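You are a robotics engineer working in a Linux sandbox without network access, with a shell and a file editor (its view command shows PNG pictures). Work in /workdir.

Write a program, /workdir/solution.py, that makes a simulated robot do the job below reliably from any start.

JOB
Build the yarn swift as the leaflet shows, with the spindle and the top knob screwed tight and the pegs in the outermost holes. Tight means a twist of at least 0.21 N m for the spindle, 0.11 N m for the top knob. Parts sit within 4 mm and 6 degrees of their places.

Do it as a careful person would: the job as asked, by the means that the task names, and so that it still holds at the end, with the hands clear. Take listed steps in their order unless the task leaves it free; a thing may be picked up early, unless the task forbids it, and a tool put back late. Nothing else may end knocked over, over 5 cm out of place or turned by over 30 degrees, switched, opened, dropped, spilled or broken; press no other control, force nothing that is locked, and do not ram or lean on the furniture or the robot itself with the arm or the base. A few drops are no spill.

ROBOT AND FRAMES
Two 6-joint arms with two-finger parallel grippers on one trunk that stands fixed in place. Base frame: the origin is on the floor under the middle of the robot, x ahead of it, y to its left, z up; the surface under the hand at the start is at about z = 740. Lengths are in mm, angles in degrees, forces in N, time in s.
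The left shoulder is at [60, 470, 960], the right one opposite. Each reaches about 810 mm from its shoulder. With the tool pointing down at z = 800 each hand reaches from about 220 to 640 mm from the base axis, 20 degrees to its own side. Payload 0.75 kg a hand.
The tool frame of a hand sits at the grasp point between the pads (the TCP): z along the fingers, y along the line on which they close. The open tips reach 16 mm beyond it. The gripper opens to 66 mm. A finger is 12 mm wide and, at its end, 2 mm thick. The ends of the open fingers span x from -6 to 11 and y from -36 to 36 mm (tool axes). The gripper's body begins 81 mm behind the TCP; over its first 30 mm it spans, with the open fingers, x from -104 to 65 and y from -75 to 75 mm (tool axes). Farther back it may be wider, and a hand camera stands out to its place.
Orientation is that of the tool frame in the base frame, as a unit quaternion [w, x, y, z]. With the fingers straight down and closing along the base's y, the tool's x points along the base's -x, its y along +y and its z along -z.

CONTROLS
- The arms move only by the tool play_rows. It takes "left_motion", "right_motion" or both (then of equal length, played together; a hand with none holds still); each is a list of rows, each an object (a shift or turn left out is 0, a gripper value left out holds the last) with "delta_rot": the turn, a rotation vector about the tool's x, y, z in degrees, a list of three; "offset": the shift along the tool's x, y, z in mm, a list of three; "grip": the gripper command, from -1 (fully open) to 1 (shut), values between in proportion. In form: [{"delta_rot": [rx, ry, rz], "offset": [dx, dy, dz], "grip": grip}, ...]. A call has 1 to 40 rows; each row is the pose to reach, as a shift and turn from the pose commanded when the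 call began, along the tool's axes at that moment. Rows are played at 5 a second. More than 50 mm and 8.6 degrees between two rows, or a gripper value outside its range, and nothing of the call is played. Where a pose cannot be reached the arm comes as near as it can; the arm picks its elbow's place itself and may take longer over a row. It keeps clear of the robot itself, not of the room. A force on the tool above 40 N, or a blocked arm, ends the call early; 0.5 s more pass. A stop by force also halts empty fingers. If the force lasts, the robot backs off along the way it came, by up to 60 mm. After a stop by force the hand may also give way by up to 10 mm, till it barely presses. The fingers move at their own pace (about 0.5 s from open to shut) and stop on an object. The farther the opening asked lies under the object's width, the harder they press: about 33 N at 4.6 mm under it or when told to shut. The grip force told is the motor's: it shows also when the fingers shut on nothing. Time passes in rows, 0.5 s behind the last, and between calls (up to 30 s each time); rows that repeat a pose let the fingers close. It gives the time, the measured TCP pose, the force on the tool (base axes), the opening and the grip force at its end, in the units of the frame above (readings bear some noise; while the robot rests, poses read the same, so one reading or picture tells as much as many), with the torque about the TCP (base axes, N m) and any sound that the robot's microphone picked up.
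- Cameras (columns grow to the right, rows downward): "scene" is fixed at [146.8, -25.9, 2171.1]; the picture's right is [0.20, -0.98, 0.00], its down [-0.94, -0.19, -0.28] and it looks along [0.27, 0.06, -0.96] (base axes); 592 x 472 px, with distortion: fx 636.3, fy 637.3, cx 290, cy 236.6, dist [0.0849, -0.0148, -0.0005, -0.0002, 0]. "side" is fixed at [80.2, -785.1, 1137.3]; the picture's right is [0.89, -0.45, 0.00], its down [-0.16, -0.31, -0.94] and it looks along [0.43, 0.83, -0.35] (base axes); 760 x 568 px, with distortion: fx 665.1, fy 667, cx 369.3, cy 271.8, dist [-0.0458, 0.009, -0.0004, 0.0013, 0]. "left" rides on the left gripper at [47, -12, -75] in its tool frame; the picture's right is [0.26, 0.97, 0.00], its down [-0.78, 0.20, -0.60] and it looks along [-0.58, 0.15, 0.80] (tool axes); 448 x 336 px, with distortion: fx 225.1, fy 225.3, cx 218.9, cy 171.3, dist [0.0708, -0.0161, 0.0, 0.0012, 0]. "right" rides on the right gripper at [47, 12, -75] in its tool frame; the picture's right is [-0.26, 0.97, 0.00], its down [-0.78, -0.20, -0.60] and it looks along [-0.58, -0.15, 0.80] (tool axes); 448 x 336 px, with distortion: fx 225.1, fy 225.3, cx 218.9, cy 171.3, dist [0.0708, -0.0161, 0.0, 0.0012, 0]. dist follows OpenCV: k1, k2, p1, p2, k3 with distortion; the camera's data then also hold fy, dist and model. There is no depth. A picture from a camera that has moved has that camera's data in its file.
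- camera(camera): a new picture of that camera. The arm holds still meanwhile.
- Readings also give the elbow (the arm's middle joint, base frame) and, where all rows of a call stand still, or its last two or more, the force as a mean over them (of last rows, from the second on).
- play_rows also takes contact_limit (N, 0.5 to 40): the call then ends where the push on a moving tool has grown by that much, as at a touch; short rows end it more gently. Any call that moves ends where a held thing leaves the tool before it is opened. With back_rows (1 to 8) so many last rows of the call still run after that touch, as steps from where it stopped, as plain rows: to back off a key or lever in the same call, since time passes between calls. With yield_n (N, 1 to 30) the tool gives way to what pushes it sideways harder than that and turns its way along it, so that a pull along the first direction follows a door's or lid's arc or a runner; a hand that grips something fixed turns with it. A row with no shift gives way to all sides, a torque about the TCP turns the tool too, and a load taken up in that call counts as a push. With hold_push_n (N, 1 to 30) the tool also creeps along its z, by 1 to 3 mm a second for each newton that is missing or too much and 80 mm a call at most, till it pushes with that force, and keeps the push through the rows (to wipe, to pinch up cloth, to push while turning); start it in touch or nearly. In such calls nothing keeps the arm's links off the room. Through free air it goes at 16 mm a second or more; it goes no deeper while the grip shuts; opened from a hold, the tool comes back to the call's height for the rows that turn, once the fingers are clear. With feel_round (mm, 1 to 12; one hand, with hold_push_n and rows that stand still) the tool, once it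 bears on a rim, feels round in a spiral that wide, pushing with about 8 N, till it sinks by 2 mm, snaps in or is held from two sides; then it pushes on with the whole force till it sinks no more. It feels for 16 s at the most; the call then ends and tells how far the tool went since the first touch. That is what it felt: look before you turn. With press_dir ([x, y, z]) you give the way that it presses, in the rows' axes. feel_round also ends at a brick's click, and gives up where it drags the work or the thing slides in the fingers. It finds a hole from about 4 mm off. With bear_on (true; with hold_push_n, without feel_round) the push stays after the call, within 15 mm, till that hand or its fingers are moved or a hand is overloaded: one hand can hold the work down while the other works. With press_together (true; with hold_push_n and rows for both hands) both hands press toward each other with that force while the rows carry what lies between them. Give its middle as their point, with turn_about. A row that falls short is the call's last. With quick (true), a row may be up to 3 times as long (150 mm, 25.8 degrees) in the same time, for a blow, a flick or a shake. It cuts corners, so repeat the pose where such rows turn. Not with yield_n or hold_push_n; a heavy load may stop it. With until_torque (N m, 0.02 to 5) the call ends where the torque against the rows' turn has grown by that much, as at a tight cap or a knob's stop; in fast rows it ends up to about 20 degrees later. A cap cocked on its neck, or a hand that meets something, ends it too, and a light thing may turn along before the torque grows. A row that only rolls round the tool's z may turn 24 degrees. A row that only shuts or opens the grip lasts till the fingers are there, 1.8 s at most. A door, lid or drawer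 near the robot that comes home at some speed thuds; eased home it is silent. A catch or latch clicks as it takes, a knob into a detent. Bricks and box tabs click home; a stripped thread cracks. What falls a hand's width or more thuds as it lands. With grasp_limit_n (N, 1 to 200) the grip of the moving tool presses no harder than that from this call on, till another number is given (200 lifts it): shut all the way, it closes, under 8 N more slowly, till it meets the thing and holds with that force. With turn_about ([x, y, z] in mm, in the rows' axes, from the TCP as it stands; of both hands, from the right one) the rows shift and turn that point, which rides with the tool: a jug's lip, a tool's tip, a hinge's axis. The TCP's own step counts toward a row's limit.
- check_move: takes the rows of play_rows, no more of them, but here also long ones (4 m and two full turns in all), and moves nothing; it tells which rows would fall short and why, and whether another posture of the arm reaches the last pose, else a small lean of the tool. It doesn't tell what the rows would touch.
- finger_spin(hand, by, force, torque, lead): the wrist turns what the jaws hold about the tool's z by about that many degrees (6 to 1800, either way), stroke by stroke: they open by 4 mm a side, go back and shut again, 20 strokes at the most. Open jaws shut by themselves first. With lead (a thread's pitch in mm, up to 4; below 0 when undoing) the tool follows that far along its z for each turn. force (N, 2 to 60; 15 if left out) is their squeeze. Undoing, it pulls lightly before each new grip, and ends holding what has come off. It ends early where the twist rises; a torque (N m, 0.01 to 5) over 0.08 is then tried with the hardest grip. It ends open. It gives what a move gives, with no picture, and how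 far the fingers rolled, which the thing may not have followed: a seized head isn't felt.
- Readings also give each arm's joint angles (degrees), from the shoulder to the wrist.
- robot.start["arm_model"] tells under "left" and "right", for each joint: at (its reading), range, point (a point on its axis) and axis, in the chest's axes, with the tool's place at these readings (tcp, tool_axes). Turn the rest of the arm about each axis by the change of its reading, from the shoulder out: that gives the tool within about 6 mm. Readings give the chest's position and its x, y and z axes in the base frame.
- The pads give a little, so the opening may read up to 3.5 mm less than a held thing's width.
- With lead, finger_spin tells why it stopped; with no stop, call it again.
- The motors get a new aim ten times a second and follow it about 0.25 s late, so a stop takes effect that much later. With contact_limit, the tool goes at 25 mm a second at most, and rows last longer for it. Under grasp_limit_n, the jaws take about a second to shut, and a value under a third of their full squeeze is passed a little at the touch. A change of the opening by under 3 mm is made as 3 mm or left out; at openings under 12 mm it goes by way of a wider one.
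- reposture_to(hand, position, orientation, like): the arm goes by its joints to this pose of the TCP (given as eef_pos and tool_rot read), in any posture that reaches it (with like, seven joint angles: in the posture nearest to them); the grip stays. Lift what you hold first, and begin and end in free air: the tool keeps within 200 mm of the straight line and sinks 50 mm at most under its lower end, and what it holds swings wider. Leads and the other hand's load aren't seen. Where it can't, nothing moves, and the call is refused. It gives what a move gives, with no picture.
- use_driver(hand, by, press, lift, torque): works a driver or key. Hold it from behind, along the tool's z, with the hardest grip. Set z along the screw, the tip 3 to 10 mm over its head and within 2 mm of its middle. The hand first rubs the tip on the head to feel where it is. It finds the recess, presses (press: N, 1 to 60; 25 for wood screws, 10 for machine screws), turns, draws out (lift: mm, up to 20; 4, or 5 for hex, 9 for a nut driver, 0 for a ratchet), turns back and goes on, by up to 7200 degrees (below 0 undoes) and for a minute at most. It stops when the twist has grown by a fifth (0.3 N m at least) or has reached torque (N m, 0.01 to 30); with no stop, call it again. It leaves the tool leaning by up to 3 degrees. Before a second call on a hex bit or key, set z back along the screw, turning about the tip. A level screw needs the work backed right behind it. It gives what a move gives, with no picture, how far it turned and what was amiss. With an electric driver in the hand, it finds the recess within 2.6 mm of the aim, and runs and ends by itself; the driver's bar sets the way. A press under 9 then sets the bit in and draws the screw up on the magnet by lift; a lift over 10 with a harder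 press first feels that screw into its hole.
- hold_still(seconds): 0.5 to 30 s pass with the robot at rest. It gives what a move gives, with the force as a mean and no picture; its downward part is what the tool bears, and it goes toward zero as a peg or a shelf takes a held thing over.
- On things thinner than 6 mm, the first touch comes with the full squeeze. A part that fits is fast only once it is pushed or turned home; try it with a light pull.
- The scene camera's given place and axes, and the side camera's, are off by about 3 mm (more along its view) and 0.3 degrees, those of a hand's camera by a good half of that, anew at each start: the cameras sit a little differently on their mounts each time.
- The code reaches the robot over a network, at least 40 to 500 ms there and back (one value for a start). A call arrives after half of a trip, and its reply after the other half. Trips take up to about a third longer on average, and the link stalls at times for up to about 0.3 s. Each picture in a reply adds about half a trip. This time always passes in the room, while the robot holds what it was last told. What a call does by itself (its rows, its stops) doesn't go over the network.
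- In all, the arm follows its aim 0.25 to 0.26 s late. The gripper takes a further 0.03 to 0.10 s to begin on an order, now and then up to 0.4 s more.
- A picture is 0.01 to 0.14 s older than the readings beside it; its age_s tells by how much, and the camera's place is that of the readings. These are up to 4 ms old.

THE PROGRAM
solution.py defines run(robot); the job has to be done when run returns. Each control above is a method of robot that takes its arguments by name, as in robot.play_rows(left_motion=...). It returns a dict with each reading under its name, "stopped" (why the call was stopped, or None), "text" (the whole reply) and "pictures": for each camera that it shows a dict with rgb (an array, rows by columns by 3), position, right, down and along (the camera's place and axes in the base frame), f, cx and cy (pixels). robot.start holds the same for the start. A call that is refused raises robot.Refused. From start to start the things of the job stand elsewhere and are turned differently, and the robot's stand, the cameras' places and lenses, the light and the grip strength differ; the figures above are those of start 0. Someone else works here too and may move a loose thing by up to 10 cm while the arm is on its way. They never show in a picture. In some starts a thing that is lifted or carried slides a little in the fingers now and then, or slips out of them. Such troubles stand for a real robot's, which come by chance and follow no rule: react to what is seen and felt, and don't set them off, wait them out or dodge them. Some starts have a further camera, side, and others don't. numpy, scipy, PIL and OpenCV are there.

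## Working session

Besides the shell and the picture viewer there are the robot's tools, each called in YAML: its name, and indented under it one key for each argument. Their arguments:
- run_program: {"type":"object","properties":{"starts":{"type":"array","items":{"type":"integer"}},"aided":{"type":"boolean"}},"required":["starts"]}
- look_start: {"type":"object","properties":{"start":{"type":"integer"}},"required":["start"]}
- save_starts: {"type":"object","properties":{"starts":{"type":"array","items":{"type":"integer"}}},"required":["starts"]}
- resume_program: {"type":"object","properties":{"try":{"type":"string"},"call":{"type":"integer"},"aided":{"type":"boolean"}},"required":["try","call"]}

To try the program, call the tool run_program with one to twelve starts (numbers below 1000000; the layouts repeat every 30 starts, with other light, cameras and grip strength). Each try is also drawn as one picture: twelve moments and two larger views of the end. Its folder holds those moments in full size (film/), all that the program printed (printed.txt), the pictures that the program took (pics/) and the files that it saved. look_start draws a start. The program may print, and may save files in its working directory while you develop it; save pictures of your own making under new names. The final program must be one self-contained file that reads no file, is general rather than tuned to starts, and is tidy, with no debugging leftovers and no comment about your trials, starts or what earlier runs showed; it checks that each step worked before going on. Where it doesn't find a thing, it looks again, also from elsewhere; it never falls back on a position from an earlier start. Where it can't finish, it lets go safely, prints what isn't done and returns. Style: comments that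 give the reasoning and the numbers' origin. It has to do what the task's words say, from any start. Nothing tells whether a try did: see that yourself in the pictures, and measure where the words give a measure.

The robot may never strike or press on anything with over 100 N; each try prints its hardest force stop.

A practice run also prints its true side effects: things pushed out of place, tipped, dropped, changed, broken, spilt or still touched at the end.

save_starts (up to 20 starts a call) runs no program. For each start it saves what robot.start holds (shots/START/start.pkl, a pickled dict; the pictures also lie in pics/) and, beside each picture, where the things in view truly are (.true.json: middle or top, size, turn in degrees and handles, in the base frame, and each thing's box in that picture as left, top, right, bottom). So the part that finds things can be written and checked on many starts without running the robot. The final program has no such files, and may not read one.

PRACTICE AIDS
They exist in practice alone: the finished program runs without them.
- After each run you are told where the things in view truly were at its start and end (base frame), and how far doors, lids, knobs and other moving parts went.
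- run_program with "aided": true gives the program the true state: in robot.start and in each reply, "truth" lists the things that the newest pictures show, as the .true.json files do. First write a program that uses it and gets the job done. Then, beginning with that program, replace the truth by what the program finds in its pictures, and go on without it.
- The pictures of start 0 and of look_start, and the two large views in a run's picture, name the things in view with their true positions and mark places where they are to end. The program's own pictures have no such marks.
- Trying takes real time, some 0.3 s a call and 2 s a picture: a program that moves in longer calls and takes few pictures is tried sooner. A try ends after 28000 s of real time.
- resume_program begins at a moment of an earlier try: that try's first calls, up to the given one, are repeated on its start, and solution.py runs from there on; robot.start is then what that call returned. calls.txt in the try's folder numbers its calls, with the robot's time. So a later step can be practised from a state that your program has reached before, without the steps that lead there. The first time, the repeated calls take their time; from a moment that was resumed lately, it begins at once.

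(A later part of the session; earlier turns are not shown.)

```bash
cd /workdir && cat src/b_vision.py src/c_world.py
```

```text
# ---------------------------------------------------------------- pictures

# Each material's colour over the table's colour in the same picture (which cancels light and colour cast),
# the range that shade and highlight scale it by, and its scatter as a share of its brightness.
PALETTE = [(TABLE, (1.0, 1.0, 1.0), 0.3, 1.5, 0.035),
           (DARK, (0.92, 0.48, 0.34), 0.3, 1.4, 0.06),
           (DARK, (1.15, 0.72, 0.64), 0.8, 1.25, 0.04),       # with a sheen
           (LIGHT, (1.9, 1.45, 1.3), 0.45, 1.35, 0.04),
           (WHITE, (2.05, 1.75, 2.0), 0.5, 1.3, 0.03),
           (BLACK, (0.3, 0.27, 0.28), 0.0, 2.1, 0.04),
           (BLUE, (0.42, 0.56, 1.3), 0.25, 1.5, 0.08),
           (BRASS, (1.25, 0.75, 0.28), 0.3, 1.9, 0.07)]
RIVALS = {LIGHT: [TABLE, DARK]}        # sheen on dark wood looks like light wood in shade
STRAY = 0.002                          # the likelihood of a colour that fits no material
TABLE_GREEN = np.array([118.0, 142.0, 118.0])


def is_green(colours):
    red, green, blue = np.moveaxis(colours.astype(np.float32), -1, 0)
    return (green > 1.06 * red) & (green > 1.02 * blue) & (green > 60) & (blue > 0.65 * green)


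def table_colour(rgb):
    """The colour of the well-lit part of the green table."""
    colours = cv2.blur(rgb, (5, 5))[::3, ::3]
    colours = colours[is_green(colours)]
    if len(colours) < 100:
        return TABLE_GREEN
    return np.median(colours[colours[:, 1] >= np.percentile(colours[:, 1], 40)], 0)


def classify(rgb):
    """For each material, how likely it is to give each pixel's colour."""
    table, colour = table_colour(rgb), cv2.GaussianBlur(rgb.astype(np.float32), (0, 0), 0.6)
    likely = np.zeros((ROBOT + 1,) + rgb.shape[:2], np.float32)
    for material, ratio, dimmest, brightest, scatter in PALETTE:
        typical = (table * ratio).astype(np.float32)
        # Where red is burnt out, the blue channel still tells the shade.
        shade = np.where(colour[..., 0] > 248, colour[..., 2] / typical[2], colour @ typical / (typical @ typical))
        shade = np.clip(shade, dimmest, brightest)
        miss = colour - np.minimum(shade[..., None] * typical, 255)
        spread = 2.5 + scatter * shade * norm(typical)
        likely[material] += (1 + (miss * miss).sum(-1) / spread ** 2 / 4) ** -3 / (20 * scatter) ** 2
    likely[ROBOT] = likely[BLACK]
    # Steel mirrors its surroundings: it is whatever has no colour of its own.
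    likely[STEEL] = likely[WHITE] + likely[BLACK] + STRAY
    return likely


def sample(image, pixels):
    pixels = pixels.astype(np.float32)
    return cv2.remap(image, pixels[..., 0], pixels[..., 1], cv2.INTER_LINEAR, borderMode=cv2.BORDER_REPLICATE)


def camera_pose(picture):
    u, _, v = np.linalg.svd(np.array([picture["right"], picture["down"], picture["along"]], float).T)
    return pose(picture["position"], u @ v)


class View:
    """A picture, its lens, and the frame of the camera that took it."""

    def __init__(self, picture, camera):
        self.camera, self.rgb = camera, np.ascontiguousarray(picture["rgb"])
        self.focal = np.array([picture["f"], picture.get("fy", picture["f"])])
        self.centre = np.array([picture["cx"], picture["cy"]])
        self.dist = np.array(picture.get("dist", np.zeros(5)), float)
        self.size = np.array(self.rgb.shape[1::-1])
        self.colour = self.rgb.astype(np.float32)
        self.grey, self.likely = self.colour.mean(2), classify(self.rgb)

    def chance(self, materials, rivals):
        """For each pixel, the chance that it shows one of the materials rather than a rival or something stray."""
        own = self.likely[list(materials)].sum(0)
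        return own / (own + self.likely[list(rivals)].sum(0) + STRAY)

    def pixel(self, points):
        """Pixels of points given in the camera's frame."""
        x, y = np.moveaxis(points[..., :2] / np.maximum(points[..., 2:], 1e-3), -1, 0)
        k1, k2, p1, p2, k3 = self.dist
        r2 = np.minimum(x * x + y * y, 2.2)        # the lens polynomial holds only inside the picture
        gain = 1 + r2 * (k1 + r2 * (k2 + r2 * k3))
        return np.stack([x * gain + 2 * p1 * x * y + p2 * (r2 + 2 * x * x),
                         y * gain + 2 * p2 * x * y + p1 * (r2 + 2 * y * y)], -1) * self.focal + self.centre

    def project(self, points):
        return self.pixel(apply(inverse(self.camera.pose), points))

    def shows(self, pixels):
        return ((pixels > 3) & (pixels < self.size - 4)).all(-1)

    def mask(self, items):
        """The pixels that posed solids cover."""
        image, to_camera = np.zeros(self.rgb.shape[:2], np.uint8), inverse(self.camera.pose)
        share = np.linspace(0, 1, 12)[:, None, None]
        for solid, T in items:
            corners = apply(to_camera @ T, solid.corners)
            points = (corners[solid.edges[:, 0]] * share + corners[solid.edges[:, 1]] * (1 - share)).reshape(-1, 3)
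            points = points[points[:, 2] > 5]
            if len(points) > 2:
                cv2.fillConvexPoly(image, cv2.convexHull(np.round(self.pixel(points)).astype(np.int32)), 1)
        return image


def first_hits(items, rays):
    """For rays from the camera, the index of the first solid that each meets, or -1."""
    depth, hit, directions = np.full(len(rays), np.inf), np.full(len(rays), -1), unit(rays)
    for i, (solid, T) in enumerate(items):
        mid = apply(T, solid.mid)
        near = mid @ mid - solid.radius ** 2
        k = np.nonzero(directions @ mid > math.sqrt(near))[0] if near > 0 else np.arange(len(rays))
        if len(k):
            normals = solid.normals @ T[:3, :3].T
            slope = rays[k] @ normals.T
            reach = (normals @ T[:3, 3] - solid.offsets) / np.where(np.abs(slope) < 1e-12, 1e-12, slope)
            enter = np.where(slope <= -1e-12, reach, 0).max(1)
            met = (enter < np.where(slope > -1e-12, reach, np.inf).min(1)) & (enter < depth[k])
            depth[k[met]], hit[k[met]] = enter[met], i
    return hit


class Outline:
    """Points 4 px apart on the visible edges at which a thing meets another material or its top meets its side."""

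    def __init__(self, view, things, screens):
        camera = view.camera.pose
        to_camera = inverse(camera)
        items = [(s, to_camera @ T) for thing in things for s, T in thing.items()]
        owners = np.array([i for i, thing in enumerate(things) for _ in thing.solids])
        pieces = []
        for i, (solid, T) in enumerate(items):
            if solid.traced:
                faces = solid.edges[:, 2:]
                facing = (solid.normals @ inverse(T)[:3, 3] + solid.offsets > 0)[faces]
                rise = (solid.normals @ (camera @ T)[2, :3])[faces]
                top, sharp = (rise > 0.7) & facing, (solid.normals[faces].prod(1).sum(1) < 0.5)
                crease = facing.all(1) & top.any(1) & sharp & (solid.material not in (HOLE, ROBOT, STEEL))
                k = crease | (facing[:, 0] != facing[:, 1])
                corners = apply(T, solid.corners)
                # A point on the inner side of each edge: the solid's middle, or for a crease that of its top.
                top_normal = solid.normals[faces[np.arange(len(faces)), top.argmax(1)]]
                mid = solid.corners.mean(0) - crease[:, None] * top_normal * (
                    (solid.corners.mean(0) - solid.corners[solid.edges[:, 0]]) * top_normal).sum(1)[:, None]
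                pieces.append((corners[solid.edges[k, 0]], corners[solid.edges[k, 1]], np.full(k.sum(), i),
                               apply(T, mid[k]), crease[k], ~top.any(1)[k], rise[k].min(1) < -0.7))
        items += [(s, to_camera @ T) for s, T in screens]
        pieces = list(map(np.concatenate, zip(*pieces)))
        ahead = np.maximum(pieces[0][:, 2], pieces[1][:, 2]) > 16
        a, b, source, mid, crease, flank, bottom = (piece[ahead] for piece in pieces)
        for end, other in ((a, b), (b, a)):            # cut the edges off 15 mm before the lens
            k = end[:, 2] < 15
            end[k] += (other[k] - end[k]) * ((15 - end[k, 2]) / (other[k, 2] - end[k, 2]))[:, None]
        length = np.linalg.norm(a[:, :2] / a[:, 2:] - b[:, :2] / b[:, 2:], axis=1) * view.focal[0] / 4
        count = np.where(length > 0.08, np.ceil(length), 0).astype(int)
        edge = np.repeat(np.arange(len(count)), count)
        along = (np.arange(len(edge)) - np.repeat(np.cumsum(count) - count, count) + 0.5) / count[edge]
        along = along * a[edge, 2] / (along * a[edge, 2] + (1 - along) * b[edge, 2])
        points = a[edge] + (b[edge] - a[edge]) * along[:, None]
        k = view.shows(view.pixel(points))
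        points, edge = points[k], edge[k]
        # Rays just inside and outside the edge tell whether it can be seen, and against what.
        outward = unit(np.cross(a[edge], b[edge]))
        outward *= -np.sign((outward * mid[edge]).sum(1))[:, None] * points[:, 2:] / view.focal[0]
        rays = np.vstack([points + px * outward for px in (-0.7, 1.0, 2.5)])
        hits = first_hits(items, rays / rays[:, 2:]).reshape(3, -1)
        materials = np.array([s.material for s, _ in items] + [TABLE])
        inner, outer = materials[source[edge]], materials[hits[1]]
        k = ((hits[0] == source[edge]) & (outer == materials[hits[2]]) & (outer != ROBOT)
             & np.where(crease[edge], hits[2] == source[edge], inner != outer) & ~((inner == ROBOT) & (outer == BLACK)))
        points, edge, outward, self.inner, self.outer = points[k], edge[k], outward[k], inner[k], outer[k]
        self.pixels = view.pixel(points)
        normals = unit(view.pixel(points + 0.01 * unit(b[edge] - a[edge])) - self.pixels) @ [[0, -1], [1, 0]]
        self.normals = normals * np.sign((normals * (view.pixel(points + outward) - self.pixels)).sum(1))[:, None]
        gain = np.stack([((view.pixel(points + 0.01 * axis) - self.pixels) * self.normals).sum(1) * 100
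                         for axis in np.eye(3)], 1) @ camera[:3, :3].T
        # How far each point moves across its edge, in px, for a twist about the base frame's origin.
        self.lever = np.c_[gain, np.radians(np.cross(apply(camera, points), gain))]
        self.owner, self.flank = owners[source[edge]], flank[edge]
        # Contact shadows blur a thing's lower edges, and light may leave a crease faint: both count less.
        self.share = (length / np.maximum(count, 1) * np.where(bottom, 0.3, np.where(crease, 0.7, 1)))[edge]

    def inside(self, view, pixels):
        """For a row of pixels at each point, the chance that they lie on the edge's inner side."""
        chance = np.zeros(pixels.shape[:2], np.float32)
        for material, rival, flank in set(zip(self.inner, self.outer, self.flank)):
            k = (self.inner == material) & (self.outer == rival) & (self.flank == flank)
            if material in (HOLE, rival):
                grey = sample(view.grey, pixels[k])
                dim = np.clip((0.87 - grey / (np.percentile(grey, 80, axis=1)[:, None] + 1)) / 0.3, 0, 1)
                chance[k] = dim if material == HOLE else (1 - dim) * sample(view.chance([material], [TABLE]), pixels[k])
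            else:
                # A side in shade loses its colour.
                shades = {DARK, BLACK} if flank and rival not in (DARK, BLACK) and material != BLACK else set()
                chance[k] = sample(view.chance({material} | shades, [rival]), pixels[k])
        return chance

    def best_shift(self, view, chosen, reach):
        """The shift in the picture that lays the chosen points best on their edges, and its score."""
        steps = np.arange(-reach, reach + 1, 2.0)
        shifts = np.stack(np.meshgrid(steps, steps), -1).reshape(-1, 2)
        inner, outer = (self.inside(view, (self.pixels + px * self.normals)[:, None] + shifts) for px in (-2.5, 2.5))
        score = (self.share * chosen * (self.inner != HOLE)) @ (inner * (1 - outer))
        score /= 1 + 0.3 * (shifts ** 2).sum(1) / reach ** 2
        return shifts[score.argmax()], score.max()

    def measure(self, view, reach):
        """How far outward, within `reach` px, the picture has each edge, and how clear it is (0 to 1)."""
        steps = np.arange(-reach - 3, reach + 3.01, 0.5)
        pixels = self.pixels[:, None] + self.normals[:, None] * steps[None, :, None]
        along = 0.8 * (self.normals @ [[0, -1], [1, 0]])[:, None]
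        colour = (sample(view.colour, pixels + along) + sample(view.colour, pixels - along)) / 2
        chance, n, rows = self.inside(view, pixels), len(steps) - 12, np.arange(len(pixels))
        inner, outer = (sum(chance[:, first + i:first + i + n] for i in range(5)) / 5 for first in (0, 8))
        match, steps = inner * (1 - outer), steps[6:6 + n]
        slope = np.linalg.norm(colour[:, 7:7 + n] - colour[:, 5:5 + n], axis=2)
        best = (match * np.sqrt(slope) / (1 + (steps / reach) ** 2)).argmax(1)
        # The middle of the colour's change, 2 px to either side, places the edge to a fraction of a pixel.
        profile = np.stack([colour[rows, best + i] for i in range(2, 11)], 1)
        change = profile[:, -1] - profile[:, 0]
        rise = np.maximum((np.diff(profile, axis=1) * change[:, None]).sum(2), 0) ** 2
        offset = steps[best] + rise @ (np.arange(8) * 0.5 - 1.75) / (rise.sum(1) + 1e-9)
        contrast = np.linalg.norm(change, axis=1)
        return offset, np.clip((match[rows, best] - 0.15) / 0.4, 0, 1) * np.clip((contrast - 6) / 20, 0, 1)


class Plan:
    """A picture redrawn as a plan of a part of the table, to search it for shapes."""

    def __init__(self, view, low, high, screens, cell):
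        self.view, self.cell = view, cell
        xs, ys = (np.arange(a, b, cell) for a, b in zip(low, high))
        self.cells = np.stack(np.meshgrid(xs, ys, indexing="ij"), -1)
        self.open = 1 - cv2.dilate(view.mask(screens), np.ones((3, 3))).astype(np.float32)

    def layer(self, image, height):
        """The image as it falls on a level plane, and which of its cells are in view."""
        points = np.dstack([self.cells, np.full(self.cells.shape[:2], TABLE_Z + height)])
        pixels = self.view.project(points)
        seen = (sample(self.open, pixels) * self.view.shows(pixels)).astype(np.float32)
        return sample(image, pixels) * seen, seen

    def patches(self, image, least, bridge=1):
        """Outlines of the patches, of `least` mm^2 or more, where an image is over a half; gaps of `bridge` cells close."""
        mask = (self.layer(image.astype(np.float32), 0)[0] > 0.5).astype(np.uint8)
        mask = cv2.morphologyEx(mask, cv2.MORPH_CLOSE, np.ones((bridge, bridge)))
        mask = cv2.morphologyEx(mask, cv2.MORPH_OPEN, np.ones((bridge + 2, bridge + 2)))
        return [self.cells[line[:, 0, 1], line[:, 0, 0]].astype(np.float32)
                for line in cv2.findContours(mask, cv2.RETR_EXTERNAL, cv2.CHAIN_APPROX_SIMPLE)[0]
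                if cv2.contourArea(line) * self.cell ** 2 >= least]

    def search(self, solids, rest, period, count):
        """The best poses, with scores up to 1, for solids that lie on the table in the attitude `rest`."""
        solids = [s for s in solids if s.traced and s.material != HOLE]
        corners = [apply(rest, s.corners) for s in solids]
        extent = max(np.linalg.norm(c[:, :2], axis=1).max() for c in corners)
        half = int((extent + 16) / self.cell) + 2
        height = 0.75 * max(c[:, 2].max() for c in corners)
        materials = {s.material for s in solids}
        layers = {m: self.layer(self.view.chance([m], RIVALS.get(m, [TABLE])), height)[0] for m in materials}
        table, seen = self.layer(self.view.chance([TABLE], [BLACK]), height)
        best, best_yaw = np.zeros(seen.shape), np.zeros(seen.shape)
        discs = [cv2.getStructuringElement(cv2.MORPH_ELLIPSE, (2 * round(r / self.cell) + 1,) * 2) for r in (5, 14)]

        def means(kernel, *images):
            # Hidden cells count as a weak vote against, so that a half hidden part still scores.
            sums = [cv2.filter2D(image, -1, kernel, borderType=cv2.BORDER_CONSTANT) for image in (seen, *images)]
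            return [total / (0.8 * sums[0] + 0.2 * kernel.sum()) for total in sums[1:]]

        # The step in yaw moves the shape's ends by 10 mm.
        for yaw in np.linspace(0, period, int(math.radians(period) * extent / 10) + 1, endpoint=False):
            masks = {m: np.zeros((2 * half + 1,) * 2, np.float32) for m in materials}
            for solid, points in zip(solids, corners):
                cells = apply(spin(yaw), points)[:, 1::-1] / self.cell + half
                cv2.fillConvexPoly(masks[solid.material], cv2.convexHull(np.round(cells * 16).astype(np.int32)), 1, 8, 4)
            near, far = (cv2.dilate(sum(masks.values()), disc) > 0 for disc in discs)
            around, *spilt = means((far & ~near).astype(np.float32), table, *layers.values())
            contrasts = [np.maximum(means(masks[m], layers[m])[0] - outside, 0) for m, outside in zip(layers, spilt)]
            score = np.prod(contrasts, 0) ** (1 / len(contrasts)) * np.clip(around / 0.4, 0, 1)
            best_yaw[score > best] = yaw
            best = np.maximum(best, score)
        found = []
        for _ in range(count):
            i, j = np.unravel_index(best.argmax(), best.shape)
            found.append((best[i, j], pose([*self.cells[i, j], TABLE_Z]) @ spin(best_yaw[i, j]) @ rest))
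            best[np.linalg.norm(self.cells - self.cells[i, j], axis=2) < max(22, extent / 2)] = 0
        return found


# ---------------------------------------------------------------- what is known

class Belief:
    """One Kalman filter over every uncertain pose: parts, cameras and the arms' own errors."""

    def __init__(self):
        self.cov, self.frames = np.zeros((0, 0)), []

    def enter(self, frame, sigma):
        n = len(self.cov)
        self.cov = np.pad(self.cov, (0, len(sigma)))
        frame.belief, frame.slot = self, slice(n, n + len(sigma))
        self.frames.append(frame)
        frame.forget(sigma)

    def fit(self, view, things, screens, reaches, sought=(), search=0):
        """Lay the things' outlines on the picture's edges and update all frames by what that takes.

        The `sought` things are first looked for up to `search` px away. Each thing learns how much of
        its outline should show (`expected`) and how much of that was found within 1.3 px (`seen`).
        """
        # Blur and shade bias a thing's edges all alike: in this picture it may seem 0.3 px shifted or swollen.
        n, m = len(self.cov), len(self.cov) + 3 * len(things)
        prior = np.eye(m) / 0.3 ** 2
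        prior[:n, :n] = np.linalg.inv(self.cov + 1e-8 * np.eye(n))
        total, trusted = np.zeros(m), np.ones(len(things))
        for thing in things:
            thing.seen = thing.expected = 0.0
        for reach in ([None] if search else []) + list(reaches):
            outline = Outline(view, things, screens)
            if not len(outline.owner):
                return
            if reach is None:
                weight = np.array([thing in sought for thing in things])[outline.owner]
                offset = outline.normals @ outline.best_shift(view, weight, search)[0]
            else:
                offset, weight = outline.measure(view, reach)
            rows, camera = np.zeros((len(offset), m)), view.camera.twists()
            for i in set(outline.owner):
                k = outline.owner == i
                rows[k, :n] = outline.lever[k] @ (things[i].twists() - camera)
                rows[k, n + 3 * i:n + 3 * i + 3] = np.c_[outline.normals[k], outline.inner[k] != HOLE]
            # Neighbouring points err alike, so each counts as if good to 1 px; strays are weighted down.
            weight, step = weight * outline.share, np.zeros(m)
            for scale in (1.0, 0.5, 0.3, 0.2):
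                miss = offset - rows @ step
                w = weight * trusted[outline.owner] / (1 + (miss / max(0.6, scale * (reach or 100))) ** 2) ** 2
                information = prior + rows.T @ (rows * w[:, None])
                step = np.linalg.solve(information, rows.T @ (w * offset) - prior @ total)
            total[:n] += step[:n]
            for frame in self.frames:
                frame.correct(step[frame.slot])
            close = weight * (np.abs(offset - rows @ step) < 1.3)
            for i, thing in enumerate(things):
                thing.seen, thing.expected = close[outline.owner == i].sum(), outline.share[outline.owner == i].sum()
                if reach and reach <= 5 and thing.support < 0.25:
                    trusted[i] = 0         # it is not where it was thought to be and must not pull the rest
        cov = np.linalg.inv(information)[:n, :n]
        self.cov = (cov + cov.T) / 2

    def save(self):
        return self.cov.copy(), [(frame, frame.parent, frame.state.copy(), frame.known) for frame in self.frames]

    def restore(self, saved):
        self.cov = saved[0].copy()
        for frame, parent, state, known in saved[1]:
            frame.parent, frame.state, frame.known = parent, state.copy(), known


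class Frame:
    """A pose relative to a parent frame; its errors are shifts and turns along the parent's axes."""
    mid, known = np.zeros(3), False

    def __init__(self, belief, parent, state, sigma):
        self.parent, self.state = parent, state
        belief.enter(self, sigma)

    @property
    def pose(self):
        return self.parent.pose @ self.state if self.parent else self.state

    @property
    def place(self):
        return self.pose[:3, 3]

    @property
    def centre(self):
        return apply(self.pose, self.mid)

    def forget(self, sigma):
        self.belief.cov[self.slot] = self.belief.cov[:, self.slot] = 0
        self.doubt(sigma)

    def doubt(self, sigma):
        self.belief.cov[self.slot, self.slot] += np.diag(np.square(sigma))

    def attach(self, parent, world_pose, sigma):
        self.parent, self.state = parent, inverse(parent.pose) @ world_pose if parent else world_pose
        self.forget(sigma)

    def correct(self, step):
        self.state = nudge(self.state, step, apply(self.state, self.mid))

    def twists(self):
        """The twist about the base frame's origin that each error in the filter gives this frame."""
        result = self.parent.twists() if self.parent else np.zeros((6, len(self.belief.cov)))
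        axes = self.parent.pose[:3, :3].T if self.parent else np.eye(3)
        result[:, self.slot] = np.hstack([shifts(axes), turns(axes, self.centre)])
        return result


def shifts(axes):
    return np.vstack([np.transpose(axes), np.zeros((3, len(axes)))])


def turns(axes, points):
    return np.vstack([np.radians(np.cross(points, axes)).T, np.transpose(axes)])


class Thing(Frame):
    def __init__(self, belief, kind, solids=None):
        super().__init__(belief, None, np.eye(4), np.zeros(6))
        self.kind, self.solids = kind, solids or SHAPES[kind]
        corners = np.vstack([s.corners for s in self.solids])
        self.mid = (corners.min(0) + corners.max(0)) / 2
        self.reach = np.linalg.norm(corners - self.mid, axis=1).max()
        self.seen = self.expected = 0.0

    @property
    def support(self):
        return self.seen / (self.expected + 1e-9)

    def items(self, at=None):
        T = self.pose if at is None else at
        return [(solid, T) for solid in self.solids]

    def lay(self, world_pose, doubt):
        """It lies on the table, its place good to `doubt` mm."""
        self.attach(None, world_pose, [doubt, doubt, 0.05, 0.02, 0.02, min(math.degrees(doubt / self.reach), 10)])
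        self.known = True
```

```bash
cd /workdir && cat src/f_survey.py src/g_hands.py
```

```text
# ---------------------------------------------------------------- finding the parts

def resting(kind, turn):
    """A shape turned by a rotation vector and set down with its middle over the origin."""
    corners = np.vstack([solid.corners for solid in SHAPES[kind]]) @ rot(turn).T
    return pose(-(corners.min(0) + corners.max(0) * [1, 1, 0]) / [2, 2, 1], rot(turn))


# How each kind may lie, and after how many degrees of yaw it looks the same again.
ATTITUDES = {kind: [(STILL, 180)] for kind in BARS + ("peg block",)}
ATTITUDES.update({"spindle block": [(STILL, 90)], "washer": [(STILL, 1)], "spacer": [(STILL, 1)], "knob": [(STILL, 1)],
                  "spindle": [(resting("spindle", [0, 90, 0]), 360)]})

class Table(Cell):
    """The cell with its parts, and the ways to find them."""

    def __init__(self, robot):
        super().__init__(robot)
        # Large things come first: what is found hides its place from the later searches.
        kinds = ("peg block", "spindle block", "light arm", "dark arm", "foot bar", "base bar",
                 "spindle", "washer", "washer", "spacer", "knob", "peg", "peg", "peg", "peg")
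        self.things = [Thing(self.belief, kind) for kind in kinds]
        self.part = {thing.kind: thing for thing in self.things}
        self.washers, self.pegs = ([t for t in self.things if t.kind == kind] for kind in ("washer", "peg"))
        self.low = self.high = None

    def family(self, thing):
        """A thing and all that is set on it."""
        return [thing] + [kin for t in self.known() if t.parent is thing for kin in self.family(t)]

    def hidden(self, view, but=()):
        return self.screens(view) + [item for thing in self.known() if thing not in but for item in thing.items()]

    def measure_table(self, view):
        """The extent of the green top, as far as the picture shows it."""
        plan = Plan(view, (100, -1000), (1200, 1000), self.screens(view), 5)
        green, seen = plan.layer(is_green(view.colour) * view.chance([TABLE], [WHITE, BLACK]), 0)
        # Its edges run along the base's axes: a row or column of the plan is on it if a sixth of it is green.
        rows, columns = (np.nonzero(green.sum(axis) > seen.sum(axis) / 6 + 3)[0] for axis in (1, 0))
        self.low, self.high = plan.cells[rows[0], columns[0]], plan.cells[rows[-1], columns[-1]]

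    def find_leaflets(self, view):
        """A leaflet is a large white patch; the long side of it that faces the robot is its lower edge."""
        plan = Plan(view, self.low, self.high, self.hidden(view), 3)
        for patch in plan.patches(view.chance([WHITE, LIGHT], [TABLE]), 110 ** 2, 5):
            corners = cv2.approxPolyDP(cv2.convexHull(patch), 8, True)[:, 0].astype(float)
            sides = [sorted(side, key=lambda p: p[1]) for side in zip(corners, np.roll(corners, 1, 0))]
            sides = [(a, b) for a, b in sides if b[1] - a[1] > max(60, 2 * abs(b[0] - a[0]))]
            if sides:
                a, b = min(sides, key=lambda side: side[0][0] + side[1][0] - 0.5 * norm(side[1] - side[0]))
                wedge = Solid([(x, y, z) for x, z in LEAFLET for y in (-12, norm(b - a) + 12)], WHITE, False)
                self.leaflets.append((wedge, pose([*a, TABLE_Z]) @ spin(heading(b - a) - 90)))

    def find_clutter(self, view):
        """Whatever else is on the table. One picture tells no height: anything but a small ring counts as tall."""
        plan = Plan(view, self.low + 8, self.high - 8, self.hidden(view), 3)
        for patch in plan.patches(view.chance([DARK, LIGHT, WHITE, BRASS, BLUE], [TABLE, BLACK]), 22 ** 2):
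            size = cv2.minAreaRect(patch)[1]
            if min(size) > 15:
                height = 190 if max(size) > 52 else 20
                corners = [(x, y, TABLE_Z + z) for x, y in cv2.boxPoints(cv2.minAreaRect(patch)) for z in (0, height)]
                self.clutter.append((Solid(corners, TABLE, False), STILL))

    def put(self, thing, T, doubt):
        thing.lay(T, doubt)
        if thing.kind == "peg block" and not any(peg.known for peg in self.pegs):
            for peg, x in zip(self.pegs, BLOCK_PEGS):
                peg.attach(thing, T @ pose([x, 0, 8]), [0.4, 0.4, 0.1, 0.5, 0.5, 0])
                peg.known = True

    def find(self, view, thing, low=-np.inf, high=np.inf):
        """Search a picture for a thing, by its colour and then its edges, wherever no known thing is."""
        low, high = np.maximum(low, self.low), np.minimum(high, self.high)
        screens = self.hidden(view, self.family(thing))
        plan = Plan(view, low, high, screens, 4.0 if thing.reach > 90 else 2.0)
        best, saved = (0.0, None), self.belief.save()
        for rest, period in ATTITUDES[thing.kind]:
            for score, T in plan.search(thing.solids[thing.kind == "knob":], rest, period, 3):
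                if score > max(0.15, best[0]):
                    self.put(thing, T, 10)
                    self.belief.fit(view, self.family(thing), screens, (6, 4, 3, 3))
                    best = max(best, (score * thing.support, T), key=lambda option: option[0])
                    self.note = getattr(self, "note", []) + [(score, thing.support, thing.pose)]
                    self.belief.restore(saved)
        if best[0] < 0.12:
            return False
        self.put(thing, best[1], 10)
        self.belief.fit(view, self.family(thing), screens, (6, 4, 3, 3))
        return True

    def shown(self, view):
        """The known things of which a picture may show something."""
        camera = inverse(view.camera.pose)
        corner = math.atan(norm(view.size / 2 / view.focal)) + 0.1

        def in_view(thing):
            mid = apply(camera, thing.centre)
            return norm(mid) < thing.reach or math.acos(mid[2] / norm(mid)) < corner + math.asin(thing.reach / norm(mid))

        return [thing for thing in self.known() if in_view(thing)]

    def calibrate(self, arm):
        """Learn an arm's errors from its camera's pictures of the parts, in differing postures, high up."""
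        inward, good = -np.sign(arm.shoulder[1]), 0
        # Each view: the arm's swing toward the middle, the distance out, the hand's turn and its lean.
        for swing, out, turn, lean in ((35, 300, 0, 0), (50, 380, 55, 0), (60, 450, -65, 0), (40, 470, 130, 10),
                                       (20, 350, 45, -15), (65, 340, -20, 15), (45, 400, 0, -20)):
            place = arm.shoulder + bearing(inward * swing) * out + UP * 50
            self.travel(arm, tool_pose(place, inward * (swing + turn), lean), FULL_OPENING)
            view = self.view(arm.side)
            things, screens, saved = self.shown(view), self.screens(view), self.belief.save()
            # Six degrees of error are 24 px, and a roll moves the picture's corners as much again.
            for roll in (0, -4, 4) if good == 0 else (0,):
                arm.state[5] += roll
                self.belief.fit(view, things, screens, (14, 10, 7, 5, 3, 3), things, 36 if good < 2 else 16)
                seen, expected = sum(t.seen for t in things), sum(t.expected for t in things)
                self.note = (roll, round(seen), round(expected))
                if seen > 40 and seen > 0.55 * expected:
                    good += 1
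                    break
                self.belief.restore(saved)
            LOG("calibrate", arm.side, self.note, arm.state[:9]); SHOW(view, things, screens)
            if good == 4:
                break
        if good < 2:
            raise Trouble("the %s hand's camera does not show the parts as expected" % arm.side)

    def survey(self):
        for arm in self.arms:
            self.park(arm)
        view = self.view("scene")
        self.measure_table(view)
        for thing in self.things:
            if thing.kind == "spindle":
                self.find_leaflets(view)       # before the small parts, which its figures could pass for
            if not thing.known:
                self.note = []
                ok = self.find(view, thing)
                LOG("find", thing.kind, ok, [(round(float(a), 2), round(float(b), 2), P[:2, 3].round()) for a, b, P in self.note])
        self.find_clutter(view)
        SHOW(view, self.known(), self.screens(view))
        for arm in (self.right, self.left):
            self.calibrate(arm)
            self.park(arm)


# ---------------------------------------------------------------- gripping and placing

# How each kind is gripped: its width there, and the points (x, z) in it on which the pads may centre.
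# A bar is taken just beside its notch, so that the fingers stay clear of the bar that crosses it.
BITES = {"base bar": (44, [(-38, 13), (38, 13)]), "foot bar": (44, [(-38, 13), (38, 13), (-48, 13), (48, 13)]),
         "dark arm": (34, [(-30, 10), (30, 10)]), "light arm": (34, [(-33, 10), (33, 10), (-43, 10), (43, 10)]),
         "spindle": (29.5, [(0, 33)]), "spacer": (26, [(0, 11)]), "washer": (32, [(0, 5)]),
         "knob": (29.5, [(0, 18)]), "peg": (19, [(0, 109)])}
PAD_X, TIP_Z, TIP_HALF = 3.3, 16.0, 5.0        # the pad's middle line, the tip and half its width, tool axes
LEANS = (0, 12, -12, 24, -24, 34, -34, 42, -42, 50)


def backed(T, distance):
    return T @ pose([0, 0, -distance])


def grip_poses(thing, at):
    """Tool poses that grip a part at `at`, by the choice of bite and lean; the jaws always close level."""
    upright = thing.kind not in BARS and tilt(at) % 180 < 45 or tilt(at) > 135 and thing.kind not in BARS
    axis = at[:3, 0 if thing.kind in BARS else 2]
    groups = []
    for (x, z), lean in itertools.product(BITES[thing.kind][1], LEANS):
        bite = apply(at, [x, 0, z])
        sin, cos = abs(math.sin(math.radians(lean))), math.cos(math.radians(lean))
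        # The tips pass the bite by up to 9 mm, but stay 2 mm off the table.
        depth = min(9, (bite[2] - TABLE_Z - 2 - TIP_HALF * sin) / cos)
        yaws = np.arange(0, 360, 15) if upright else heading(axis) + np.array([0, 180])
        poses = [tool_pose(bite, yaw, lean) @ pose([-PAD_X, 0, depth - TIP_Z]) for yaw in yaws]
        groups += [poses] if upright else [[T] for T in poses]
    return groups


class Moved(Trouble):
    """A part is not where the plan had it."""


class Hands(Table):
    """Taking parts up and setting them down."""

    def rate(self, arm, T, opening, obstacles, rise):
        """What a working pose costs: more near the arm's limits and near other things; infinite if it won't do."""
        cost = 0
        for aim in (T, raised(T, rise), backed(T, 60)):
            q = arm.solve(aim)
            spare = -1 if q is None else np.minimum(q - JOINT_LOW, JOINT_HIGH - q).min() - 3
            if spare < 0:
                return np.inf
            room = self.room(arm, q - arm.state[:6], opening, [], obstacles, 12, False)
            if room < 2:
                return np.inf
            cost = max(cost, max(0, 1 - spare / 15) + 2 * (1 - room / 12) ** 2)
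        return cost

    def cheapest(self, arm, poses, opening, obstacles, rise):
        """The best of some poses; among equals the one with the least twist in the wrist."""
        solved = [(arm.solve(T), T) for T in poses]
        solved = [((abs(q[5]) + abs(q[3])) / 400, T) for q, T in solved if q is not None]
        best = (np.inf, None)
        for twist, T in sorted(solved, key=lambda option: option[0]):
            if twist < best[0]:
                best = min(best, (twist + self.rate(arm, T, opening, obstacles, rise), T), key=lambda option: option[0])
        return best

    def direct(self, thing, at, goal, rise, arms=None):
        """The cheapest way for one hand to take a part from `at` to `goal`: cost, arm, grip and the goal as turned."""
        width, best = BITES[thing.kind][0], (np.inf,)
        turns = (0, 180) if thing.kind in BARS else range(0, 360, 15)
        for arm in arms or self.arms:
            obstacles = self.obstacles(arm, [thing], False)
            for poses in grip_poses(thing, at):
                grip = inverse(at) @ poses[0]
                cost = sum(((180 - tilt(T)) / 40) ** 2 for T in (poses[0], goal @ grip))
                # The camera has to see the part's middle.
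                cost += 0.5 * (thing.kind in BARS and inverse(grip)[0, 3] < 0)
                if cost < best[0]:
                    taking, T = self.cheapest(arm, poses, width + 14, obstacles, 40)
                    cost += taking
                if cost < best[0]:
                    grip = inverse(at) @ T
                    setting, T = self.cheapest(arm, [goal @ spin(a) @ grip for a in turns], width + 8, obstacles, rise)
                    if cost + setting < best[0]:
                        best = (cost + setting, arm, grip, T @ inverse(grip))
        return best

    def look(self, arm, *wanted):
        """Fit what the hand camera shows; returns the picture and those of the wanted things that it fails to show."""
        view = self.view(arm.side)
        things, saved = self.shown(view), self.belief.save()
        self.belief.fit(view, things, self.screens(view), (7, 5, 3, 3))
        missing = [thing for thing in wanted if thing not in things or thing.support < 0.4]
        LOG("look", arm.side, [(t.kind, round(t.seen), round(t.expected)) for t in wanted]); SHOW(view, things, self.screens(view))
        if missing:
            self.belief.restore(saved)
        return view, missing

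    def sight(self, arm, thing):
        """Measure a part on the table from where the hand is; search the picture for it if it has been moved."""
        before = thing.centre
        if not thing.parent:
            thing.lay(thing.pose, 3)
        view, missing = self.look(arm, thing)
        if missing:
            raise Moved("the %s is not where it was" % thing.kind)
        LOG("sight", thing.kind, thing.centre - before)

    def set_jaws(self, arm, opening):
        self.expect_free(self.call("play_rows", **{arm.side + "_motion": [{"grip": grip_for(opening)}]}))

    def clasp(self, arm, thing):
        """Shut the jaws on a part, which centres it and squares it with the pads."""
        width = BITES[thing.kind][0]
        self.set_jaws(arm, 0)
        LOG("clasp", thing.kind, arm.opening)
        if not width - 5.5 < arm.opening < width + 2:
            raise Trouble("the %s is not between the jaws" % thing.kind)
        held = inverse(arm.pose) @ thing.pose
        across = held[:3, 1] if thing.kind in BARS else unit(np.cross(held[:3, 2], np.cross([0, 1, 0], held[:3, 2])))
        square = np.degrees(np.cross(across, [0, np.sign(across[1]), 0]))
        held = nudge(held, np.r_[0, 0, 0, square], np.zeros(3))
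        held[1, 3] = 0
        arm.tool.attach(arm, arm.pose, np.zeros(6))
        thing.attach(arm.tool, arm.pose @ held, [1.5, 0.5, 1.5, 1, 2.5, 1])
        arm.held = thing
        arm.lag_cov[1:3, 0, 0] += 0.3 ** 2

    def pick(self, arm, thing, grip, rise=40):
        self.park(self.other(arm))
        self.travel(arm, backed(thing.pose @ grip, 60), BITES[thing.kind][0] + 14)
        self.sight(arm, thing)
        self.glide(arm, backed(thing.pose @ grip, 25))
        self.sight(arm, thing)
        self.glide(arm, thing.pose @ grip, 8, 1.0)
        self.clasp(arm, thing)
        self.glide(arm, raised(arm.pose, rise), 10)
        before = thing.state
        self.look(arm, thing)
        LOG("in hand", (thing.state - before)[:3, 3], rotvec(thing.state[:3, :3] @ before[:3, :3].T))

    def holding_at(self, arm, T):
        """The tool's pose that has the held part at T."""
        return T @ inverse(arm.held.state)

    def height_over(self, arm, T):
        return (arm.pose @ arm.held.state)[2, 3] - T[2, 3]

    def miss(self, arm, T):
        return ((arm.pose @ arm.held.state)[:3, 3] - T[:3, 3])

    def release(self, arm, parent, T, sigma):
        thing = arm.held
        self.set_jaws(arm, BITES[thing.kind][0] + 9)
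        arm.held = None
        thing.attach(parent, T, sigma)
        self.glide(arm, backed(arm.pose, 45), 10)

    def set_down(self, arm, goal):
        thing = arm.held
        self.travel(arm, self.holding_at(arm, raised(goal, 40)))
        thing.doubt([1, 0.2, 1, 0.3, 2, 0.3])
        self.look(arm, thing)
        self.glide(arm, self.holding_at(arm, raised(goal, 6)), 10, 1.5)
        self.glide(arm, self.holding_at(arm, raised(goal, -2.5)), 3)
        LOG("down", self.miss(arm, goal))
        self.release(arm, None, goal, [2, 2, 0.05, 0.02, 0.02, 1.5])
        self.sight(arm, thing)
```

```bash
cd /workdir && cat build.py dev_log.py x2.py x3.py; ls runs runs/009_start6; cat runs/009_start6/log.txt | cut -c1-220 | tail -50; tail -5 runs/009_start6/calls.txt
```

```text
import glob,sys
def text(dev=()):
    return ''.join(open(f).read() for f in sorted(glob.glob('/workdir/src/[a-z]_*.py'))).rstrip()+'\n'+''.join('\n\n'+open('/workdir/'+d).read() for d in dev)
if __name__=='__main__':
    open('/workdir/solution.py','w').write(text(sys.argv[1:])); open('/workdir/lib.py','w').write(text(sys.argv[1:]))
import pickle as _pickle, os as _os, time as _time, traceback as _tb
np.set_printoptions(precision=2, suppress=True, linewidth=220)
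_DEV = {"n": 0, "clock": 0, "dir": ".", "calls": 0}


def LOG(*a):
    with open(_DEV["dir"] + "/log.txt", "a") as f:
        print("[%d %.0f]" % (_DEV["calls"], _DEV["clock"]), *[round(x, 2) if isinstance(x, float) else x for x in a], file=f)


def SHOW(view, things, screens, scale=1.4):
    im = ((view.rgb[..., ::-1] / 255.) ** .75 * 255).astype(np.uint8)
    im = cv2.resize(im, None, fx=scale, fy=scale, interpolation=cv2.INTER_CUBIC)
    if things:
        o = Outline(view, things, screens)
        if len(o.owner):
            e, w = o.measure(view, 3)
            for p, r, w in zip(o.pixels, e, w):
                cv2.circle(im, tuple(np.round(((p + .5) * scale - .5) * 16).astype(int)), 12,
                           (0, 255, 0) if abs(r) < 1.3 and w > .3 else (0, 0, 255) if w > .3 else (255, 0, 255), -1, cv2.LINE_AA, 4)
    cv2.imwrite(_DEV["dir"] + "/fit%03d_%d.jpg" % (_DEV["calls"], _DEV["n"]), im)
    _DEV["n"] += 1


class Recorder:
    def __init__(self, robot):
        self._r, self.start, self.Refused = robot, robot.start, robot.Refused
        self._f = open("calls.pkl", "wb")
        _pickle.dump(robot.start, self._f)

    def __getattr__(self, name):
        def f(**kw):
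            r = getattr(self._r, name)(**kw)
            _DEV["calls"] += 1
            _DEV["n"] = 0
            _DEV["clock"] = r.get("clock", _DEV["clock"])
            _pickle.dump((name, kw, r), self._f)
            self._f.flush()
            if r.get("stopped"):
                LOG("STOPPED", name, r["stopped"])
            return r
        return f


def SAVE(c, name):
    r, c.robot = c.robot, None
    _pickle.dump(_flat(c), open(_DEV["dir"] + "/state_%s.pkl" % name, "wb"))
    c.robot = r
    LOG("SAVED", name, "after call", _DEV["calls"])


def _flat(c):
    import io

    class P(_pickle.Pickler):
        def persistent_id(self, o):
            if isinstance(o, type) and globals().get(o.__name__) is o:
                return o.__name__

        def reducer_override(self, o):
            if not isinstance(o, type) and globals().get(type(o).__name__) is type(o) and type(o).__name__ != "Rotation":
                return object.__new__, (type(o),), o.__dict__
            return NotImplemented
    f = io.BytesIO()
    P(f).dump((_DEV["calls"], c.__dict__))
    return f.getvalue()


def LOAD(robot, path, cls):
    import io

    class U(_pickle.Unpickler):
        def persistent_load(self, name):
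            return globals()[name]
    c = object.__new__(cls)
    _DEV["calls"], d = U(io.BytesIO(_pickle.load(open(path, "rb")))).load()
    c.__dict__.update(d)
    c.robot = robot
    return c


_run = run


def run(robot):
    t = _time.process_time()
    try:
        _run(robot if type(robot).__name__ == "Replay" else Recorder(robot))
    except Exception:
        LOG(_tb.format_exc())
        print(_tb.format_exc()[-600:])
    LOG("cpu", _time.process_time() - t)
def fit_on(c, arm, seat, entry, *refs):
    thing = arm.held
    c.travel(arm, c.holding_at(arm, raised(seat(), entry + 25)))
    thing.doubt([1, 0.2, 1, 0.3, 2, 0.3])
    c.look(arm, thing, *refs)
    c.glide(arm, c.holding_at(arm, raised(seat(), entry + 8)), 8)
    c.look(arm, thing, *refs)
    for i in range(6):
        c.glide(arm, c.holding_at(arm, raised(seat(), entry + 3)), 4)
        m = c.miss(arm, raised(seat(), entry))
        LOG("hover", m, rotvec((arm.pose @ thing.state)[:3, :3] @ seat()[:3, :3].T))
        if norm(m[:2]) < 0.35:
            break
    c.glide(arm, c.holding_at(arm, raised(seat(), entry - 6)), 2)
    LOG("entry", c.miss(arm, raised(seat(), entry)))
    c.look(arm, thing, *refs)
    LOG("entry", c.miss(arm, raised(seat(), entry)))


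def run(robot):
    c = Hands(robot)
    c.survey()
    SAVE(c, "survey")
    base, foot = c.part["base bar"], c.part["foot bar"]
    goal = pose([480, 180, 740]) @ spin(90)
    plan = c.direct(base, base.pose, goal, 40)
    LOG(plan)
    _, arm, grip, goal = plan
    c.pick(arm, base, grip)
    c.set_down(arm, goal)
    SAVE(c, "base")
    plan = c.direct(foot, foot.pose, base.pose @ spin(90), 40)
    LOG(plan)
    _, arm, grip, goal = plan
    rel = inverse(base.pose) @ goal
    c.pick(arm, foot, grip)
    seat = lambda: base.pose @ rel
    fit_on(c, arm, seat, 12, base)
    c.glide(arm, c.holding_at(arm, raised(seat(), -3)), 3)
    LOG("seat", c.miss(arm, seat()))
    base.doubt([1, 1, 0, 0, 0, 1])
    c.release(arm, base, seat(), [.5, .5, 2, .5, .5, .7])
    c.look(arm, foot, base)
    LOG(foot.state)
    SAVE(c, "foot")
def feel(c, arm, push=8, radius=4):
    r = c.play(arm, [arm.command] * 3, hold_push_n=push, feel_round=radius, press_dir=(arm.pose[:3, :3].T @ -UP).tolist())
    LOG("feel", r["stopped"], [l for l in r["text"].split("\n") if not l.startswith(("left", "right", "chest"))])


def fit_on(c, arm, seat, entry, *refs):
    thing = arm.held
    c.travel(arm, c.holding_at(arm, raised(seat(), entry + 28)))
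    thing.doubt([1, 0.2, 1, 0.3, 2, 0.3])
    c.look(arm, thing, *refs)
    c.glide(arm, c.holding_at(arm, raised(seat(), entry + 12)), 8)
    c.look(arm, thing, *refs)
    for h in (7, 4, 2):
        h = min(h, c.miss(arm, raised(seat(), entry))[2] - 1)
        c.glide(arm, c.holding_at(arm, raised(seat(), entry + h)), 2)
        m = c.miss(arm, raised(seat(), entry))
        LOG("hover", h, m, rotvec((arm.pose @ thing.state)[:3, :3] @ seat()[:3, :3].T))
    c.glide(arm, c.holding_at(arm, raised(seat(), entry - 6)), 2)
    m = c.miss(arm, raised(seat(), entry))
    LOG("entry", m)
    if m[2] > -3:
        feel(c, arm)
        LOG("felt", c.miss(arm, raised(seat(), entry)))


def run(robot):
    c = LOAD(robot, "/workdir/runs/008_start6/state_base.pkl", Hands)
    for a in c.arms:
        a.pictures = 1
        a.lag[:, 1] = [0.28, 0.68, 0.42, 0.17, 0.15, 0.3]
        a.lag_cov = np.tile(np.diag([0.5 ** 2, 0.06 ** 2]), (6, 1, 1))
    base, foot, spindle = c.part["base bar"], c.part["foot bar"], c.part["spindle"]
    _, arm, grip, goal = c.direct(foot, foot.pose, base.pose @ spin(90), 40)
    rel = inverse(base.pose) @ goal
    c.pick(arm, foot, grip)
    seat = lambda: base.pose @ rel
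    fit_on(c, arm, seat, 12, base)
    c.glide(arm, c.holding_at(arm, raised(seat(), -3)), 3)
    LOG("seat", c.miss(arm, seat()))
    base.doubt([1, 1, 0, 0, 0, 1])
    c.release(arm, base, seat(), [.5, .5, 2, .5, .5, .7])
    c.look(arm, foot, base)
    LOG("foot", foot.state[:3, 3], rotvec(foot.state[:3, :3]))
    SAVE(c, "foot")
    cost, arm, grip, goal = c.direct(spindle, spindle.pose, raised(base.pose, 12), 40)
    LOG("plan", cost, 180 - tilt(spindle.pose @ grip), 180 - tilt(goal @ grip), grip[:3, 3])
    rel = inverse(base.pose) @ goal
    c.pick(arm, spindle, grip)
    fit_on(c, arm, seat, 12, base, foot)
    c.glide(arm, c.holding_at(arm, raised(seat(), -5)), 3)
    LOG("seat", c.miss(arm, seat()))
    base.doubt([1, 1, 0, 0, 0, 1])
    c.release(arm, base, seat(), [.5, .5, 3, 2, 2, 0])
    c.look(arm, spindle, foot, base)
    LOG("spindle", spindle.state[:3, 3], rotvec(spindle.state[:3, :3]))
    SAVE(c, "stood")
runs:
003_start0
004_start0
005_start0
005_start12
006_start0
007_start0
007_start10
007_start14
007_start27
008_start6
009_start6

runs/009_start6:
calls.pkl
calls.txt
film
film.png
fit047_0.jpg
fit049_0.jpg
fit053_0.jpg
fit055_0.jpg
fit057_0.jpg
fit065_0.jpg
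log.txt
pics
printed.txt
solution.py
state_foot.pkl
[47 113] look left [('foot bar', 114, 114)]
[47 113] sight foot bar [ 0.15 -0.06  0.  ]
[49 115] look left [('foot bar', 141, 141)]
[49 115] sight foot bar [-0.02 -0.18 -0.  ]
[51 119] clasp foot bar 43.4
[53 121] look left [('foot bar', 134, 135)]
[53 121] in hand [ 0.18 -0.12  0.56] [ 0.11 -0.06 -0.18]
[55 130] look left [('foot bar', 111, 117), ('base bar', 59, 59)]
[57 132] look left [('foot bar', 102, 107), ('base bar', 63, 65)]
[58 134] hover 7 [-0.49  0.91  5.54] [ 0.26 -0.07 -0.17]
[59 135] hover 4 [-0.74  0.25  2.38] [ 0.04  0.29 -0.29]
[60 136] hover 1.38 [0.56 1.01 1.  ] [ 0.02 -0.05  0.39]
[61 138] entry [ 0.88 -0.65 -4.12]
[62 140] seat [ 1.03 -0.51  0.16]
[65 144] look left [('foot bar', 123, 123), ('base bar', 68, 70)]
[65 144] foot [ 0.01 -0.04  0.43] [ -0.2   -0.14 -90.04]
[65 144] SAVED foot after call 65
[65 144] Traceback (most recent call last):
  File "solution.py", line 1426, in run
    _run(robot if type(robot).__name__ == "Replay" else Recorder(robot))
    ~~~~^^^^^^^^^^^^^^^^^^^^^^^^^^^^^^^^^^^^^^^^^^^^^^^^^^^^^^^^^^^^^^^^
  File "solution.py", line 1325, in run
    cost, arm, grip, goal = c.direct(spindle, spindle.pose, raised(base.pose, 12), 40)
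    ^^^^^^^^^^^^^^^^^^^^^
ValueError: not enough values to unpack (expected 4, got 1)

[65 144] cpu 1.13
61 138.1 s play_rows
62 139.8 s play_rows
63 141.7 s play_rows
64 143.6 s play_rows
65 143.9 s camera
```

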